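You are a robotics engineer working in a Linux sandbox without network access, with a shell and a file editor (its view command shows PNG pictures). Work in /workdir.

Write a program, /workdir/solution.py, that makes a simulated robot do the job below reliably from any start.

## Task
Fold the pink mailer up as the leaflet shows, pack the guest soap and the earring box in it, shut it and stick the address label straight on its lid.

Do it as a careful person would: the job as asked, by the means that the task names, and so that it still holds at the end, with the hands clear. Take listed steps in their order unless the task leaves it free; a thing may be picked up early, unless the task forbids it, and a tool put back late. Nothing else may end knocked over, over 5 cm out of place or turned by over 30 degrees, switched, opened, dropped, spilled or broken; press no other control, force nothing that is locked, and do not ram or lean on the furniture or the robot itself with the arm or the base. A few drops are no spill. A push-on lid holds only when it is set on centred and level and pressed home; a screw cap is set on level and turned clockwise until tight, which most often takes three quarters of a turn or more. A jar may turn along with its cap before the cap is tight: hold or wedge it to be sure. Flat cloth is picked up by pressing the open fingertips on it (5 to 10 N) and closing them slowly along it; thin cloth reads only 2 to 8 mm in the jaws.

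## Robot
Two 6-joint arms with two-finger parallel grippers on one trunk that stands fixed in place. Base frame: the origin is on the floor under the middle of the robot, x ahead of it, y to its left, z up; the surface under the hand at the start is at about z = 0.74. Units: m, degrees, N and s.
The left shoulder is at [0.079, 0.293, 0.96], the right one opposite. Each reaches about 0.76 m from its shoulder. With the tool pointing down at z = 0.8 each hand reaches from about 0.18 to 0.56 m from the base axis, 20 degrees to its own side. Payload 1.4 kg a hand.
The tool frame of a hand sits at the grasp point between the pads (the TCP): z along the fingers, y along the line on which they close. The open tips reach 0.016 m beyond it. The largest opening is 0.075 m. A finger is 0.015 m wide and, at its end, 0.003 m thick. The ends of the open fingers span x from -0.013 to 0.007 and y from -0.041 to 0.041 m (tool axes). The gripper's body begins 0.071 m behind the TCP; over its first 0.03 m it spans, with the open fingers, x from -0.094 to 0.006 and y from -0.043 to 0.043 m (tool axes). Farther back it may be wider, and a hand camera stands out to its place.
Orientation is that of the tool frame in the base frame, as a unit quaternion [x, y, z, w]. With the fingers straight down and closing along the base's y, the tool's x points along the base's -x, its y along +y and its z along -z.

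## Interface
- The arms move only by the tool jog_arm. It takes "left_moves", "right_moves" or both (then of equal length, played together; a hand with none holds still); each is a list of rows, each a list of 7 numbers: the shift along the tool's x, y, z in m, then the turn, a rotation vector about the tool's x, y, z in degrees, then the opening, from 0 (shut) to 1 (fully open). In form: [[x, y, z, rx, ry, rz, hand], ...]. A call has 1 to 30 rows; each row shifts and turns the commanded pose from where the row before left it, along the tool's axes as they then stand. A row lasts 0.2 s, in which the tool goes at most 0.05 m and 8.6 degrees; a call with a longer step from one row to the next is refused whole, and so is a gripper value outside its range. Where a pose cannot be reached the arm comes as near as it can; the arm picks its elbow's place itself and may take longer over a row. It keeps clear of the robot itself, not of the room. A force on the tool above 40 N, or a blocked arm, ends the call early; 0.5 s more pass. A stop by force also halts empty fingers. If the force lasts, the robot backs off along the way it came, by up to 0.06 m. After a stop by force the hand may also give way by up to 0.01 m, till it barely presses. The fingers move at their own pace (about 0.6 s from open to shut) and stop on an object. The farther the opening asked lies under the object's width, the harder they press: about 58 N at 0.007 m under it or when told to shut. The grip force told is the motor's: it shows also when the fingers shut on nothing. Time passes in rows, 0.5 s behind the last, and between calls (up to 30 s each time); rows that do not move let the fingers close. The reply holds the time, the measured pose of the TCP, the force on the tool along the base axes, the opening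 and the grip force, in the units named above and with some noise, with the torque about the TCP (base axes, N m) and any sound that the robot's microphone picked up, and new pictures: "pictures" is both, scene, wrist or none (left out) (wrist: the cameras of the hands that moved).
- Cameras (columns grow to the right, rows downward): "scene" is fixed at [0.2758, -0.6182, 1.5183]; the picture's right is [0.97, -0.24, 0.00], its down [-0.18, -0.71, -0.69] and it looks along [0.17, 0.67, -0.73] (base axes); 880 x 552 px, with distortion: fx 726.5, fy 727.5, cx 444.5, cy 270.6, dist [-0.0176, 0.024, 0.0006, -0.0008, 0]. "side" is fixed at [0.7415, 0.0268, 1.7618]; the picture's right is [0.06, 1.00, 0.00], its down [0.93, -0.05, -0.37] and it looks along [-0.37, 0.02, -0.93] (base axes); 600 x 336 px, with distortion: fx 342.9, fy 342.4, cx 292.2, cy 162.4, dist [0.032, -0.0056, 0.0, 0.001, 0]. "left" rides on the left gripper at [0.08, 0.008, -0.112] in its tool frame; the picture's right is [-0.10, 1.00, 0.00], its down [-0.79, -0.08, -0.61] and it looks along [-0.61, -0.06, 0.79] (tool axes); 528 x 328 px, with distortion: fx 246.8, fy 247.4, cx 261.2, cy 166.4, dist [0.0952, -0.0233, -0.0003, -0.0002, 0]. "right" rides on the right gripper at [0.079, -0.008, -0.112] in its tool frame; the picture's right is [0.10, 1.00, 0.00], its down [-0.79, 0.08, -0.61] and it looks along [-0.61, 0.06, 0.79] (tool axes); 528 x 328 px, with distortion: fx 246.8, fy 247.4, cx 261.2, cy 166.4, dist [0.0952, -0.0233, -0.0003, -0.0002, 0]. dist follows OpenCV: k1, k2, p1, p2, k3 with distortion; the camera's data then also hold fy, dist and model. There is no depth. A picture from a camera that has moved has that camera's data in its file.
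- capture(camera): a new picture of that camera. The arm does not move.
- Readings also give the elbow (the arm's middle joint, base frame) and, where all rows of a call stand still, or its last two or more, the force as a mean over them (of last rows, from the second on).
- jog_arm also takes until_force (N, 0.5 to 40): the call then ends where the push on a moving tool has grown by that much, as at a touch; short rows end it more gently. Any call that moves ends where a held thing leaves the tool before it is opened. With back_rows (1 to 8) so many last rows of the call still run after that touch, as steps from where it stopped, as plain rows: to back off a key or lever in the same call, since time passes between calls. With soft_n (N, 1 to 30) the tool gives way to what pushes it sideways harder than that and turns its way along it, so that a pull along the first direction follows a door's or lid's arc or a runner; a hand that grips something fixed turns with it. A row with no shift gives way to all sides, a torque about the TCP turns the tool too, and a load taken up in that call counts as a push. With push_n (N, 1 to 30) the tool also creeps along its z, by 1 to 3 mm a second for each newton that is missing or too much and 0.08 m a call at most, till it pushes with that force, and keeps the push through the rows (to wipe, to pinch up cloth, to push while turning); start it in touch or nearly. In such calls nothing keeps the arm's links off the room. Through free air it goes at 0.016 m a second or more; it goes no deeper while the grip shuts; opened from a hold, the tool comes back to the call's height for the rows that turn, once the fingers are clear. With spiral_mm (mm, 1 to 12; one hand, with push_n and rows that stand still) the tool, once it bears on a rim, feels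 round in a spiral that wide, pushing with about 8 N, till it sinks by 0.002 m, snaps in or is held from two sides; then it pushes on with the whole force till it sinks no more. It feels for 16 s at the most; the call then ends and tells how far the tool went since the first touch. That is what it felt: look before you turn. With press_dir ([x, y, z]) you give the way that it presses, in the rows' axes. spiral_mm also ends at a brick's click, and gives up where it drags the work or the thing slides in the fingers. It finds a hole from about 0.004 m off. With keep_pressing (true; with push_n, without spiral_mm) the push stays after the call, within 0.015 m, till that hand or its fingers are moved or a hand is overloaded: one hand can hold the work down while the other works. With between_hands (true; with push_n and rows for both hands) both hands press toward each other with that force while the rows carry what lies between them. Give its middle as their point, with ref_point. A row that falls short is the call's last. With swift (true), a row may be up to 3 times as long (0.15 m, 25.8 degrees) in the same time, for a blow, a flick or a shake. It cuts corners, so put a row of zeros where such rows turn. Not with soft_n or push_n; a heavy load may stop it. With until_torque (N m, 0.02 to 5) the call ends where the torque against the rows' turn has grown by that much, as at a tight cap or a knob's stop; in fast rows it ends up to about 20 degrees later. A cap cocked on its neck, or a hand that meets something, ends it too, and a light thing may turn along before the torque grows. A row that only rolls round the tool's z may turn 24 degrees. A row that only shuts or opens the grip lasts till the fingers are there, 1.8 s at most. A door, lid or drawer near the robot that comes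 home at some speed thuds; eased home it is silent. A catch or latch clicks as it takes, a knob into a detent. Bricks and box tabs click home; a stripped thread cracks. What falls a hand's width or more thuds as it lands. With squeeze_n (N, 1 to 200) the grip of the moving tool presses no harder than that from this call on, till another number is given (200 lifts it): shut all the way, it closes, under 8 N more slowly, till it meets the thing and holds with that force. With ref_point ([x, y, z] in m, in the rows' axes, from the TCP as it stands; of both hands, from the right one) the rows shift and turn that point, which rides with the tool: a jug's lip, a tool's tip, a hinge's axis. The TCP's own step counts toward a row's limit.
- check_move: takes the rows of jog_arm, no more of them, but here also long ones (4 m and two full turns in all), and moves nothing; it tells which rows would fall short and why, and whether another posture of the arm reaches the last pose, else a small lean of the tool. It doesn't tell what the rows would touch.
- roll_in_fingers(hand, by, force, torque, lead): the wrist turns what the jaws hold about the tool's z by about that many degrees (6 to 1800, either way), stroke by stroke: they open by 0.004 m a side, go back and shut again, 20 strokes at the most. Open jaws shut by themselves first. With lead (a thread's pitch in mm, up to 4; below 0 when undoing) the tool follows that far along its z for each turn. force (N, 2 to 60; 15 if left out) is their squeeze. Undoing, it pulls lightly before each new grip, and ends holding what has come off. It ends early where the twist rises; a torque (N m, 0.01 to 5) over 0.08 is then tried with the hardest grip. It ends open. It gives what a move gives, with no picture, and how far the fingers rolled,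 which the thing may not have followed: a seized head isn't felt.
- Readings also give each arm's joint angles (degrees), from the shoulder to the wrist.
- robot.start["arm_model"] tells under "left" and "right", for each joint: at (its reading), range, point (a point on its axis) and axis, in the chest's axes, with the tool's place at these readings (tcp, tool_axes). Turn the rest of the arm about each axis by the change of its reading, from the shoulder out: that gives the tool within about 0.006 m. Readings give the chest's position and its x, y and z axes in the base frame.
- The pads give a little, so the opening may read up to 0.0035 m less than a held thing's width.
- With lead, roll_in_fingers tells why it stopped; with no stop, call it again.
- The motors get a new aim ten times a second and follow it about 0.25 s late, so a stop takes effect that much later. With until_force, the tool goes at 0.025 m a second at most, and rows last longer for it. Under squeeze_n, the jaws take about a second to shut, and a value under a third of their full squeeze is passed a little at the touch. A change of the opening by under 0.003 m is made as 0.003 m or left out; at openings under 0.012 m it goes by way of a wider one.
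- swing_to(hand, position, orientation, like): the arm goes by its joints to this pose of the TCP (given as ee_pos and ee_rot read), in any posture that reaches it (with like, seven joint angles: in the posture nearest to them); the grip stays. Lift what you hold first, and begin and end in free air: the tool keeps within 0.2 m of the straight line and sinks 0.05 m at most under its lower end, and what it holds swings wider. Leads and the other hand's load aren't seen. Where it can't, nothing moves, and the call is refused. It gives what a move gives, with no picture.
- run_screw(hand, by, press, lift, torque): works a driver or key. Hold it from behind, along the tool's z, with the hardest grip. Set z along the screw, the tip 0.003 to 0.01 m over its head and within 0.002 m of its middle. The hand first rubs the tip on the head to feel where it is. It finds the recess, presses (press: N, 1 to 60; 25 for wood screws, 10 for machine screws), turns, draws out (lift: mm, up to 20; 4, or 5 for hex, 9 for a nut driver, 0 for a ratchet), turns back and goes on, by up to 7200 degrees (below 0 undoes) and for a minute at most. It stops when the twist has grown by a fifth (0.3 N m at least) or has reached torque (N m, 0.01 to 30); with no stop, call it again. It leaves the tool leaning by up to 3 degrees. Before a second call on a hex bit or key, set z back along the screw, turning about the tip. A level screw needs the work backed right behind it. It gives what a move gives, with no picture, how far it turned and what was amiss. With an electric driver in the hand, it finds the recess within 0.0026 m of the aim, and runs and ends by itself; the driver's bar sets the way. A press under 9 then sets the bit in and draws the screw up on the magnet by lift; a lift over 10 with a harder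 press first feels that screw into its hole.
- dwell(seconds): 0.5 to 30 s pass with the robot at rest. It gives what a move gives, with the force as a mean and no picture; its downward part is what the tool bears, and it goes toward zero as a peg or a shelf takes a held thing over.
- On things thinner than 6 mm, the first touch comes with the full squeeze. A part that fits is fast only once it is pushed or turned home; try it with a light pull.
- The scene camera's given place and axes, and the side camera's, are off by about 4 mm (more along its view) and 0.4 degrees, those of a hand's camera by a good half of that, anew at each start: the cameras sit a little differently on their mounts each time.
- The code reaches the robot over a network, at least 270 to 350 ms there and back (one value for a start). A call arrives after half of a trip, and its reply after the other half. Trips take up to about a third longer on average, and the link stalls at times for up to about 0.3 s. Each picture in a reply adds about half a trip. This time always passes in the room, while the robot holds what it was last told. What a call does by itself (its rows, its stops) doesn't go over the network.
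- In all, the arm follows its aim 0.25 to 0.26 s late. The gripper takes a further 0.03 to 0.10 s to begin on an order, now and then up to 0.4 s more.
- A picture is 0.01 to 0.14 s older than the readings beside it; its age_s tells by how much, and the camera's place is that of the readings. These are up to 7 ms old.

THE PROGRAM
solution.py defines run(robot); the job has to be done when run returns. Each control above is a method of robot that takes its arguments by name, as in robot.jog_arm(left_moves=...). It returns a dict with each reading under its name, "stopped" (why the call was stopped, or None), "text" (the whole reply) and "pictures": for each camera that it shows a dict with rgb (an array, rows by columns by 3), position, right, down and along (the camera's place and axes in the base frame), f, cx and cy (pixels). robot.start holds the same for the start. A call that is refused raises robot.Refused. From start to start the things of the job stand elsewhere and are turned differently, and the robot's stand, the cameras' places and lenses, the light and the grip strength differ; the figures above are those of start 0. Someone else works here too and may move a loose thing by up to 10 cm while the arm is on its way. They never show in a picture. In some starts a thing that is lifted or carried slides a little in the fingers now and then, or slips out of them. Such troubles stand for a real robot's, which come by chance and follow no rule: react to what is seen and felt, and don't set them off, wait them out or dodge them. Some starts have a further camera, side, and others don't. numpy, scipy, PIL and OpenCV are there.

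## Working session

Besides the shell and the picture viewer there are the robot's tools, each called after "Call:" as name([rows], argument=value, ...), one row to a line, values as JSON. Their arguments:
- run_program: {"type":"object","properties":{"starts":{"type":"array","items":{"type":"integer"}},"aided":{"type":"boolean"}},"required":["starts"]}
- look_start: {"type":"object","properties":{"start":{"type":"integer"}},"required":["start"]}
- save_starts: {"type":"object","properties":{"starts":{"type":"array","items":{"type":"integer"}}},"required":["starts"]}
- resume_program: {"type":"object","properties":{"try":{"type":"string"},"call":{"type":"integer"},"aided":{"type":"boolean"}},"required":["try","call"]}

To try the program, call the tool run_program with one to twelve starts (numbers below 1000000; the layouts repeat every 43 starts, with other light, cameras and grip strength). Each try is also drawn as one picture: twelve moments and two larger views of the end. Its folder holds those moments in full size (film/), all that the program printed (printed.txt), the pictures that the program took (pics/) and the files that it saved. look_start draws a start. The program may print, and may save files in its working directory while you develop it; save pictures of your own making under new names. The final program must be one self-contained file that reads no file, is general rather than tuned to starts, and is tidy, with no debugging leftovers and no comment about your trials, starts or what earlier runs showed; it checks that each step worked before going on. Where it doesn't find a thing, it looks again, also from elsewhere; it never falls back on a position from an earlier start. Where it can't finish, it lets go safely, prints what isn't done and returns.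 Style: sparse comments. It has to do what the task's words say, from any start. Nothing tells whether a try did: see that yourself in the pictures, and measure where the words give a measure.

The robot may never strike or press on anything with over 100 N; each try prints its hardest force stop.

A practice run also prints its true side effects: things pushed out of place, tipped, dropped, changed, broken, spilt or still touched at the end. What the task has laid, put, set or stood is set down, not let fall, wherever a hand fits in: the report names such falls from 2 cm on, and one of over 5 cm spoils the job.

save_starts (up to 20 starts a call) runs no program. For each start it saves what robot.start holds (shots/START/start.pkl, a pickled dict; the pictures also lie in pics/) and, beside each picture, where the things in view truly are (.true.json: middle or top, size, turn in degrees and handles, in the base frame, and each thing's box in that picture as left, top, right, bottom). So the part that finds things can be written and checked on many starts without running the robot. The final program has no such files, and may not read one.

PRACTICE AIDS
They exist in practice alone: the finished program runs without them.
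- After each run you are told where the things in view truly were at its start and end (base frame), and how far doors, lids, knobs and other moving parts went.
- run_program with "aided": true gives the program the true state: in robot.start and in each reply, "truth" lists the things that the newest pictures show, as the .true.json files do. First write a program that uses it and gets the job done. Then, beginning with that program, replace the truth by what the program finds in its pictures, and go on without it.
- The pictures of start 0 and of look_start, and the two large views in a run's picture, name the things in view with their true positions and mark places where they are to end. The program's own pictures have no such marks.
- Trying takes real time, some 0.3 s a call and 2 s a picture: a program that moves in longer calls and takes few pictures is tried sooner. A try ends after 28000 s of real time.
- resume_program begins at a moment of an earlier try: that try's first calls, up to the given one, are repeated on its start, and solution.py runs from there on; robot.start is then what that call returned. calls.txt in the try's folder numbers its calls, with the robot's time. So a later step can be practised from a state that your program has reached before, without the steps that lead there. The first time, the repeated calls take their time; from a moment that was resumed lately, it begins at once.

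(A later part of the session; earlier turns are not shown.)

```bash
cd /workdir; ls; ls dev; wc -l dev/*.py; cat dev/core.py
```

```text
dev
out
pics
runs
shots
solution.py
start0
__pycache__
common.py
core.py
dry.py
exp.py
first.py
fric.py
geom.py
harness.py
job.py
job_ctx9.py
job_old.py
kfit.py
kin.py
lib.py
lo.sh
local.py
outl.py
pics.py
replay.py
sheet.py
show.py
sim.py
stiff.py
summ.py
t_fing.py
t_fing2.py
wfit.py
    24 dev/common.py
   599 dev/core.py
     5 dev/dry.py
    96 dev/exp.py
    17 dev/first.py
    29 dev/fric.py
    26 dev/geom.py
   130 dev/harness.py
   512 dev/job.py
   392 dev/job_ctx9.py
   155 dev/job_old.py
    24 dev/kfit.py
    24 dev/kin.py
    74 dev/lib.py
    18 dev/local.py
    59 dev/outl.py
     8 dev/pics.py
    16 dev/replay.py
    20 dev/sheet.py
    12 dev/show.py
   143 dev/sim.py
    22 dev/stiff.py
    15 dev/summ.py
    26 dev/t_fing.py
    15 dev/t_fing2.py
    35 dev/wfit.py
  2496 total
import re

import cv2
import numpy as np
from scipy.ndimage import map_coordinates
from scipy.spatial.transform import Rotation

# Lengths are in mm and angles in degrees. The mailer's frame has its origin on the table under
# the middle of the base, X to the right and Y toward the lid.
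HANDS = ("left", "right")
OTHER = {"left": "right", "right": "left"}
SIDE = {"left": -1, "right": 1}
TABLE = 740.0
X, Y, Z = np.eye(3)
OPEN = 75.0
CARD = 3.0


class Trouble(Exception):
    pass


class Unreachable(Trouble):
    pass


class Blocked(Trouble):
    pass


def vec(*v):
    return np.array(v, float)


def unit(v):
    return np.asarray(v, float) / np.linalg.norm(v)


def sin(a):
    return np.sin(np.radians(a))


def cos(a):
    return np.cos(np.radians(a))


def wrap(a, period=360.0):
    return (a + period / 2) % period - period / 2


def rot(v):
    return cv2.Rodrigues(np.radians(np.asarray(v, float)))[0]


def rotvec(R):
    return np.degrees(cv2.Rodrigues(R)[0].ravel())


def pose(p=(0, 0, 0), R=None):
    T = np.eye(4)
    T[:3, 3] = p
    if R is not None:
        T[:3, :3] = R
    return T


def inv(T):
    return pose(-T[:3, :3].T @ T[:3, 3], T[:3, :3].T)


def at(T, P):
    return np.asarray(P, float) @ T[:3, :3].T + T[:3, 3]


def about(point, v):
    R = rot(v)
    return pose(point - R @ point, R)


def nudge(x):
    return pose(x[:3], rot(x[3:]))


def offset(T):
    return np.r_[T[:3, 3], rotvec(T[:3, :3])]


def blend(A, B, s):
    R = A[:3, :3] @ rot(s * rotvec(A[:3, :3].T @ B[:3, :3]))
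    return pose(A[:3, 3] + s * (B[:3, 3] - A[:3, 3]), R)


def flat_pose(x, y, yaw):
    return pose((x, y, TABLE), rot((0, 0, yaw)))


def yaw_of(T):
    return np.degrees(np.arctan2(T[1, 0], T[0, 0]))


def carried(T):
    """Turns a small shift and turn in T's frame into the same motion in T's parent frame."""
    R = T[:3, :3]
    A = np.zeros((6, 6))
    A[:3, :3] = A[3:, 3:] = R
    A[:3, 3:] = np.cross(T[:3, 3], R.T).T * np.pi / 180
    return A


# ---------------------------------------------------------------- the blank

def make_panels():
    def mirrored(half):
        return half + [(-x, y) for x, y in half[::-1] if x]

    def strip(a, b, ya, yb):
        return [(a, -ya), (b, -yb), (b, yb), (a, ya)]

    panels = {
        "base": (None, None, None, strip(-93.3, 93.3, 51.5, 51.5)),
        "front": ("base", (0, -51.5), -X, mirrored(
            [(0, -102), (7, -105), (10, -112), (90, -112), (90, -51.5)])),
        "back": ("base", (0, 51.5), X, mirrored([(90, 51.5), (90, 112.4)])),
        "lid": ("back", (0, 112.4), X, mirrored([(82.1, 112.4), (82.1, 212.1)])),
        "tuck": ("lid", (0, 212.1), X, mirrored([(79, 212.1), (79, 250), (74, 262), (62, 267)])),
    }
    ear = [(90, 54), (135, 54), (139, 58), (139, 94), (114, 109), (90, 110)]
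    wing = [(82.1, 113), (100, 118), (120, 133), (135, 158), (135, 188), (82.1, 205)]
    for hand, s in SIDE.items():
        for name, parent, x, shape in (
                ("front ear", "front", 90, [(a, -b) for a, b in ear[::-1]]),
                ("back ear", "back", 90, ear),
                ("wing", "lid", 82.1, wing),
                ("wall", "base", 93.3, strip(93.3, 154.3, 52, 52)),
                ("top", hand + " wall", 154.3, strip(154.3, 161.1, 50, 50)),
                ("inner", hand + " top", 161.1, strip(161.1, 221, 48, 46))):
            panels[f"{hand} {name}"] = (parent, (s * x, 0), -s * Y, [(s * a, b) for a, b in shape[::s]])
    return panels


PANELS = make_panels()


def panel_poses(angles):
    T = {}
    for name, (parent, point, axis, _) in PANELS.items():
        if parent is None:
            T[name] = np.eye(4)
        else:
            T[name] = T[parent] @ about(vec(*point, CARD / 2), axis * angles.get(name, 0.0))
    return T


def panel_rim(shape, step=4.0, trim=3.0):
    P = np.c_[shape, np.full(len(shape), CARD)]
    rim = []
    for a, b in zip(P, np.roll(P, -1, 0)):
        t = unit(b - a)
        rim += [(a + t * s, t, np.cross(t, Z)) for s in np.arange(trim, np.linalg.norm(b - a) - trim + 1, step)]
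    return np.array(rim)


def blank_outline():
    shapes = [np.array(panel[3], np.float32) for panel in PANELS.values()]
    rim, owner = [], []
    for name, panel in PANELS.items():
        for point in panel_rim(panel[3]):
            if all(cv2.pointPolygonTest(s, tuple((point[0] + 5 * point[2])[:2]), False) < 0 for s in shapes):
                rim.append(point)
                owner.append(name)
    return np.array(rim), np.array(owner)


OUTLINE, OWNER = blank_outline()

# Silhouette of an open finger (tool frame): its outer edge, then the far edge of its inner face.
FINGER_EDGES = ([(7, 55.3, -38), (7, 49.3, -24), (7, 43.9, -10), (7, 41.7, 4), (7, 40.5, 10)],
                [(-7.8, 37.5, 12), (-18.2, 37.5, 0), (-27, 37.5, -14), (-37.5, 37.5, -30)])
FINGER_END = (5.4, 38.7, 16)
TIP = vec(-1, 0, 16)


# ---------------------------------------------------------------- pictures

class View:
    def __init__(self, picture):
        self.rgb = np.ascontiguousarray(picture["rgb"])
        axes = np.stack([picture["right"], picture["down"], picture["along"]], 1)
        self.T = pose(1000 * np.asarray(picture["position"]), Rotation.from_matrix(axes).as_matrix())
        self.focal = vec(picture["f"], picture.get("fy", picture["f"]))
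        self.centre = vec(picture["cx"], picture["cy"])
        self.dist = list(picture.get("dist", [0.0] * 5))
        self.log = np.log(cv2.GaussianBlur(self.rgb.astype(np.float32), (0, 0), 0.7) + 12)
        self.light = self.log.mean(2)
        self.pink = self.log[..., 2] - self.log[..., 1]
        self.dark = np.percentile(self.light, 80) - 0.65

    def pixels(self, P):
        """Projects points given in the camera's frame."""
        z = np.maximum(P[..., 2], 1e-3)
        x, y = P[..., 0] / z, P[..., 1] / z
        k1, k2, p1, p2, k3 = self.dist
        r2 = np.minimum(x * x + y * y, 2.2)
        g = 1 + r2 * (k1 + r2 * (k2 + r2 * k3))
        u = np.stack([x * g + 2 * p1 * x * y + p2 * (r2 + 2 * x * x),
                      y * g + 2 * p2 * x * y + p1 * (r2 + 2 * y * y)], -1)
        return np.clip(u * self.focal + self.centre, -1e4, 1e4)

    def project(self, P):
        return self.pixels(at(inv(self.T), P))

    def sample(self, image, u):
        return map_coordinates(image, [u[..., 1], u[..., 0]], order=1, cval=np.nan)

    def from_above(self, image, grid):
        u = self.project(grid).astype(np.float32)
        return cv2.remap(image, u[..., 0], u[..., 1], cv2.INTER_LINEAR, borderValue=(np.nan,) * 4)

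    def edges(self, T, rim, reach, fingers=False):
        """Seeks the edge across each rim point (place, tangent, outward). T leads to the camera's frame."""
        Q = at(T, rim[:, 0])
        u = self.pixels(Q)
        n = (self.pixels(at(T, rim[:, 0] + rim[:, 1])) - u)[:, ::-1] * (1, -1)
        n *= np.sign(((self.pixels(at(T, rim[:, 0] + rim[:, 2])) - u) * n).sum(1))[:, None]
        n /= np.linalg.norm(n, axis=1)[:, None] + 1e-9
        s = np.arange(-reach - 2, reach + 2.01, 0.5)
        line = u[:, None] + n[:, None] * s[:, None]
        light = self.sample(self.light, line)
        if fingers:
            level = np.exp(light)
            drop = (level[:, 8:] - level[:, :-8]) / 250 * (light[:, :-8] < self.dark)
        else:
            pink = self.sample(self.pink, line)
            drop = (pink[:, :-8] - pink[:, 8:]) * (np.minimum(light[:, :-8], light[:, 8:]) > self.dark)
        drop = np.nan_to_num(drop)
        peak = drop.max(1)
        near = abs(np.arange(drop.shape[1]) - drop.argmax(1)[:, None]) < 7
        w = np.clip(drop - 0.6 * peak[:, None], 0, None) * near
        miss = w @ s[4:-4] / (w.sum(1) + 1e-9)
        slope = np.stack([((self.pixels(at(nudge(e * 0.05), Q)) - u) * n).sum(1) / 0.05 for e in np.eye(6)], 1)
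        return miss, slope, (peak > 0.17) & (abs(miss) < reach - 0.6)

    def fit(self, T, rim, reaches, spread, fingers=False):
        """Refines T. Returns it, its information matrix in the camera's frame and the points that agree."""
        prior = np.diag(1 / np.asarray(spread, float) ** 2) if np.ndim(spread) == 1 else spread
        T0 = T
        for reach in reaches:
            miss, slope, found = self.edges(T, rim, reach, fingers)
            gone = offset(T @ inv(T0))
            x = np.zeros(6)
            for _ in range(6):
                w = found / (1 + ((miss - slope @ x) / max(reach / 5, 0.5)) ** 2) / max(reach / 4, 1) ** 2
                info = slope.T @ (slope * w[:, None])
                x = np.linalg.solve(info + prior, slope.T @ (w * miss) - prior @ gone)
            T = nudge(x) @ T
        return T, info, found & (abs(miss - slope @ x) < 1.2)


def finger_rim():
    rim = []
    for edge, outward in zip(FINGER_EDGES, (Y, -Y)):
        edge = np.array(edge, float)
        for a, b in zip(edge[:-1], edge[1:]):
            rim += [(a + s * (b - a), unit(b - a), outward) for s in (0.2, 0.5, 0.8)]
    rim = np.array(rim + [(FINGER_END, Y, Z)] * 3)
    return np.concatenate([rim, rim * (1, -1, 1)])


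FINGERS = finger_rim()


# ---------------------------------------------------------------- arms

class Arm:
    JOINTS = [0, 1, 3, 4, 5, 6]
    STIFFNESS = vec(270, 400, 300, 17, 14, 9)

    def __init__(self, model, chest):
        pick = lambda key: np.array(model[key], float)[self.JOINTS]
        self.home, self.limits = pick("at"), pick("range")
        self.points = at(chest, 1000 * pick("point"))
        self.axes = np.array([chest[:3, :3] @ unit(a) for a in pick("axis")])
        axes = Rotation.from_matrix(np.array(model["tool_axes"]).T).as_matrix()
        self.tool = chest @ pose(1000 * np.array(model["tcp"]), axes)
        self.error = np.zeros(6)
        self.mount = np.eye(4)

    def chain(self, q):
        T, points, axes = np.eye(4), [], []
        for p, a, turn in zip(self.points, self.axes, q - self.home):
            points.append(at(T, p))
            axes.append(T[:3, :3] @ a)
            T = T @ about(p, a * turn)
        return T @ self.tool, np.array(points), np.array(axes)

    def forward(self, q):
        return self.chain(q)[0]

    def guess(self, T):
        wrist = at(T, (-43, 0, -167))[:2] - self.points[0, :2]
        heading = np.degrees(np.arctan2(wrist[1], wrist[0]))
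        roll = wrap(np.degrees(np.arctan2(-T[1, 0], -T[0, 0])) - heading)
        sense = np.sign(self.axes[0, 2])
        return vec(sense * heading, 35, 80, 50, 90, -sense * np.clip(roll, -110, 110))

    def solve(self, T, near=None):
        for q in ([] if near is None else [near]) + [self.guess(T)]:
            for _ in range(30):
                C, points, axes = self.chain(q)
                e = np.r_[T[:3, 3] - C[:3, 3], 3 * rotvec(T[:3, :3] @ C[:3, :3].T)]
                if e @ e < 0.003:
                    return q
                J = np.c_[np.radians(np.cross(axes, C[:3, 3] - points)), 3 * axes].T
                dq = np.linalg.solve(J.T @ J + 0.002 * np.eye(6), J.T @ e)
                q = np.clip(q + dq * min(1, 25 / abs(dq).max()), self.limits[:, 0] - 6, self.limits[:, 1] + 6)
        raise Unreachable("a pose is out of reach")

    def joints_for(self, T, near=None, margin=0.5):
        """The joint readings at which the tool truly is at T."""
        q = self.solve(T, near) - self.error
        if (q < self.limits[:, 0] + margin).any() or (q > self.limits[:, 1] - margin).any():
            raise Unreachable("a pose lies beyond a joint's range")
        return q

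    def strain(self, q, force, tip):
        """How far the soft joints' aim has to lead for the tool's tip to push with that force."""
        T, points, axes = self.chain(q + self.error)
        return np.degrees(np.cross(axes, at(T, tip) - points) @ force / 1000 / self.STIFFNESS)

    def truly(self, q, reading):
        return self.forward(q + self.error) @ inv(self.forward(q)) @ reading


class Calibration:
    """Finds each arm's joint errors and camera seat from its pictures of the blank and of its own fingers."""

    def __init__(self, arms):
        self.arms = arms
        self.seat = {h: (np.diag([1 / 2.3 ** 2] * 3 + [1 / 0.3 ** 2] * 3), np.zeros(6)) for h in HANDS}
        self.sights, self.places, self.priors = [], [], []

    def new_place(self, M, spread):
        self.places.append(M)
        self.priors.append((M, 1 / np.asarray(spread, float) ** 2))

    def add_fingers(self, hand, view, reading):
        T0 = inv(view.T) @ reading
        T, info, good = view.fit(T0, FINGERS, (9, 5, 3), [2.3] * 3 + [0.3] * 3, fingers=True)
        if good.sum() > 20:
            H, b = self.seat[hand]
            self.seat[hand] = (H + info / 8, b + info / 8 @ offset(T0 @ inv(T)))

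    def add(self, hand, q, given, T, info):
        floor = carried(pose((0, 0, 130)))
        floor = floor @ np.diag([0.6 ** 2] * 3 + [0.2 ** 2] * 3) @ floor.T
        weight = np.linalg.inv(np.linalg.inv(info / 6 + 1e-6 * np.eye(6)) + floor)
        self.sights.append((hand, q, given, T, weight, len(self.places) - 1))

    def solve(self):
        size = 25 + 3 * len(self.places)
        for turn_no in range(4):
            H, b = np.zeros((size, size)), np.zeros(size)
            for k, hand in enumerate(HANDS):
                arm, (seat, pull) = self.arms[hand], self.seat[hand]
                joints, mount = slice(12 * k, 12 * k + 6), slice(12 * k + 6, 12 * k + 12)
                H[joints, joints] = np.diag(1 / vec(1, 2, 2.5, 3, 3, 3) ** 2)
                b[joints] = -H[joints, joints] @ arm.error
                H[mount, mount] = seat
                b[mount] = pull - seat @ offset(arm.mount)
            H[24, 24] = 1 / 1.5 ** 2
            b[24] = (TABLE - self.places[0][2, 3]) * H[24, 24]
            for i, (M, (M0, weight)) in enumerate(zip(self.places, self.priors)):
                place = slice(25 + 3 * i, 28 + 3 * i)
                H[place, place] = np.diag(weight)
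                b[place] = weight * offset(inv(M) @ M0)[[0, 1, 5]]
            self.misfit = []
            for hand, q, given, T, weight, i in self.sights:
                arm, k = self.arms[hand], HANDS.index(hand)
                C = arm.truly(q, given) @ arm.mount
                _, points, axes = arm.chain(q + arm.error)
                local = carried(inv(C))
                J = np.zeros((6, size))
                J[:, 12 * k:12 * k + 6] = local @ np.c_[np.radians(np.cross(points, axes)), axes].T
                J[:, 12 * k + 6:12 * k + 12] = np.eye(6)
                J[:, [25 + 3 * i, 26 + 3 * i, 27 + 3 * i, 24]] = -carried(inv(C) @ self.places[i])[:, [0, 1, 5, 2]]
                e = offset(inv(C) @ self.places[i] @ inv(T))
                self.misfit.append(e @ weight @ e)
                if turn_no > 1:
                    weight = weight / (1 + self.misfit[-1] / 25)
                H += J.T @ weight @ J
                b += J.T @ weight @ e
            x = np.linalg.solve(H, b)
            for k, hand in enumerate(HANDS):
                self.arms[hand].error = self.arms[hand].error + x[12 * k:12 * k + 6]
                self.arms[hand].mount = self.arms[hand].mount @ nudge(x[12 * k + 6:12 * k + 12])
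            for i, (dx, dy, turn) in enumerate(x[25:].reshape(-1, 3)):
                self.places[i] = self.places[i] @ nudge(vec(dx, dy, x[24], 0, 0, turn))
        self.covariance = np.linalg.inv(H)
        return self.places[-1]


def table_grid(centre, half, cell, height):
    x = np.arange(-half, half + cell / 2, cell)
    gx, gy = np.meshgrid(centre[0] + x, centre[1] + x)
    return np.stack([gx, gy, np.full_like(gx, TABLE + height)], -1)


def card_evidence(view, grid):
    """Per cell of the grid: +1 on pink card, -1 on anything else that is lit, 0 where hidden or unseen."""
    red = view.log[..., 0] - view.log[..., 1]
    card = (view.pink > -0.07) & (red > 0.13)
    image = np.where(view.light > view.dark, np.where(card, 1, -1), 0).astype(np.float32)
    return np.nan_to_num(view.from_above(image, grid))


def match_blank(evidence, grid, yaws):
    cell = grid[0, 1, 0] - grid[0, 0, 0]
    half = int(300 / cell)
    padded = np.pad(evidence, half).astype(np.float32)
    best = (-np.inf,)
    for yaw in yaws:
        mask = np.zeros((2 * half + 1,) * 2, np.uint8)
        R = rot((0, 0, yaw))[:2, :2]
        for panel in PANELS.values():
            corners = np.array(panel[3]) @ R.T / cell + half
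            cv2.fillPoly(mask, [np.round(16 * corners).astype(np.int32)], 1, shift=4)
        ring = cv2.dilate(mask, np.ones((int(40 / cell) | 1,) * 2, np.uint8))
        score = cv2.matchTemplate(padded, 2.0 * mask.astype(np.float32) - ring, cv2.TM_CCORR) / ring.sum()
        j, i = np.unravel_index(score.argmax(), score.shape)
        if score[j, i] > best[0]:
            best = (score[j, i], flat_pose(*grid[j, i, :2], yaw))
    return best


# ---------------------------------------------------------------- moving

def facing(point, body):
    """Tool axes with the fingers along point and the gripper's body, opposite its camera, toward body."""
    z = unit(point)
    x = unit(z * (z @ body) - body)
    return np.c_[x, np.cross(z, x), z]


def leaning(*tilts):
    """The fingers' direction: down, tilted by each (direction, angle)."""
    return unit(sum((np.asarray(d) * sin(a) / cos(a) for d, a in tilts), -Z))


def finger_tip(R, side, gap, x=-1.0):
    """The end of the inner face of the finger that lies toward side."""
    return vec(x, np.sign(R[:, 1] @ side) * gap / 2, 16)


def placed(M, p, R, tip=TIP):
    return M @ pose(np.asarray(p, float) - R @ tip, R)


class Rig:
    def __init__(self, robot):
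        self.robot = robot
        self.reply = robot.start
        axes = Rotation.from_matrix(np.array(self.reply["chest axes"]).T).as_matrix()
        chest = pose(1000 * np.array(self.reply["chest position"]), axes)
        self.arms = {h: Arm(self.reply["arm_model"][h], chest) for h in HANDS}
        self.aim = {h: self.reading(h) for h in HANDS}
        self.gap = {h: OPEN for h in HANDS}
        self.adrift = set()

    def reading(self, hand):
        return pose(1000 * np.array(self.reply[hand + "_ee_pos"]),
                    Rotation.from_quat(self.reply[hand + "_ee_rot"]).as_matrix())

    def joints(self, hand):
        return np.array(self.reply[hand + "_joint angles"], float)[Arm.JOINTS]

    def width(self, hand):
        return 1000 * self.reply[hand + "_width"]

    def tool(self, hand):
        return self.arms[hand].truly(self.joints(hand), self.reading(hand))

    def command(self, hand, T, force=(0, 0, 0), tip=TIP):
        arm = self.arms[hand]
        q = arm.joints_for(T, self.joints(hand))
        return arm.forward(q + arm.strain(q, force, tip))

    def reaches(self, hand, *poses):
        try:
            return all(self.arms[hand].joints_for(T, margin=3) is not None for T in poses)
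        except Unreachable:
            return False

    def eased(self, hand, T, most=40):
        """T, with the fingers leaning away from the shoulder as far as is needed to reach it."""
        tip = at(T, TIP)
        outward = unit((tip - self.arms[hand].points[0]) * (1, 1, 0))
        for lean in range(0, most + 1, 4):
            leant = about(tip, np.cross(outward, Z) * lean) @ T
            if self.reaches(hand, leant):
                return leant
        raise Unreachable("a place is out of reach")

    def play(self, paths, gaps=None, rest=0, pictures="none", **options):
        """Runs rows of commanded poses. Returns False if a held thing left the fingers on the way."""
        gaps = gaps or {}
        paths = {h: list(paths.get(h) or [self.aim[h]]) for h in HANDS if h in paths or h in gaps}
        count = max(len(p) for p in [*paths.values(), *map(np.atleast_1d, gaps.values())]) + rest
        pad = lambda items: list(items) + [items[-1]] * (count - len(items))
        paths = {h: pad(p) for h, p in paths.items()}
        gaps = {h: pad(np.atleast_1d(gaps.get(h, self.gap[h]))) for h in paths}
        done, kept = 0, True
        while done < count:
            part, rows = {}, {}
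            for h, path in paths.items():
                part[h] = [self.aim[h]]
                for T in path[done:done + 30]:
                    d = offset(inv(part[h][-1]) @ T)
                    share = min(1, 49 / (np.linalg.norm(d[:3]) + 1e-9), 8.5 / (np.linalg.norm(d[3:]) + 1e-9))
                    part[h].append(part[h][-1] @ nudge(share * d))
                steps = [offset(inv(a) @ b) / (1000, 1000, 1000, 1, 1, 1) for a, b in zip(part[h], part[h][1:])]
                rows[h + "_moves"] = [[*map(float, s), float(np.clip(g / OPEN, 0, 1))]
                                      for s, g in zip(steps, gaps[h][done:])]
            row = min(count - done, 30)
            self.reply = self.robot.jog_arm(**rows, pictures=pictures if done + row == count else "none", **options)
            why = self.reply["stopped"] or "".join(str(v) for k, v in self.reply.items() if "out of reach" in k)
            named = re.search(r"row (\d+)", why)
            row = min(row, int(named.group(1))) if named else row
            done += row
            for h in paths:
                self.gap[h] = gaps[h][done - 1]
                self.aim[h] = self.reading(h) if why else part[h][row]
            if why:
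                self.adrift |= set(HANDS)
                kept = False
                if "left the tool" not in why:
                    raise Blocked(why)
        return kept

    def settle(self):
        """After a stop the commanded pose is known only roughly; a swing in free air sets it anew."""
        for hand in sorted(self.adrift):
            T = self.aim[hand]
            try:
                self.reply = self.robot.swing_to(
                    hand=hand, position=list(T[:3, 3] / 1000), like=list(self.reply[hand + "_joint angles"]),
                    orientation=list(Rotation.from_matrix(T[:3, :3]).as_quat()))
            except self.robot.Refused:
                continue
            self.adrift.discard(hand)

    def line(self, hand, commands, step=35.0, turn=8.0, start=None):
        path, last = [], self.aim[hand] if start is None else start
        for T in commands:
            d = offset(inv(last) @ T)
            n = max(1, int(np.ceil(max(np.linalg.norm(d[:3]) / step, np.linalg.norm(d[3:]) / turn) - 1e-6)))
            path += [blend(last, T, (i + 1) / n) for i in range(n)]
            last = T
        return path

    def route(self, hand, poses, step=35.0, turn=8.0, start=None):
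        return self.line(hand, [self.command(hand, T) for T in poses], step, turn, start)

    def move(self, hand, poses, gap=None, step=35.0, **options):
        return self.play({hand: self.route(hand, poses, step)}, None if gap is None else {hand: gap}, **options)

    def swing(self, hand, T, start=None):
        """Rows to T on which the tool goes straight and the wrist rolls the way that its range allows."""
        arm = self.arms[hand]
        start = self.aim[hand] if start is None else start
        a, b = arm.solve(start, self.joints(hand)), arm.joints_for(T)
        end = arm.forward(b)
        for n in range(1, 80):
            d = offset(inv(start) @ end)
            if n < max(np.linalg.norm(d[:3]) / 45, np.linalg.norm(d[3:]) / 8.3):
                continue
            path = [start] + [arm.forward(a + (b - a) * (i + 1) / n) for i in range(n)]
            for i, P in enumerate(path[1:]):
                P[2, 3] = max(P[2, 3], start[2, 3] + (end[2, 3] - start[2, 3]) * (i + 1) / n - 3)
            steps = np.array([offset(inv(p) @ q) for p, q in zip(path, path[1:])])
            if np.linalg.norm(steps[:, :3], axis=1).max() < 48 and np.linalg.norm(steps[:, 3:], axis=1).max() < 8.5:
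                return path[1:]
        raise Unreachable("no way to a pose")

    def rise(self, hand, height, step=30.0):
        lack = height - at(self.tool(hand), TIP)[2]
        return self.route(hand, [self.eased(hand, pose(Z * lack) @ self.tool(hand))], step) if lack > 8 else []

    def cross(self, hand, T, height, step=30.0, start=None):
        """Rows across at a clear height and down to T."""
        above = self.eased(hand, pose(Z * max(0, height - at(T, TIP)[2])) @ T)
        path = self.swing(hand, above, start)
        return path if np.allclose(above, T) else path + self.route(hand, [T], step, start=path[-1])

    def view(self, camera):
        picture = self.reply.get("pictures", {}).get(camera)
        return View(picture if picture is not None else self.robot.capture(camera=camera)["pictures"][camera])

    def camera(self, hand, view):
        return self.arms[hand].truly(self.joints(hand), view.T) @ self.arms[hand].mount
```

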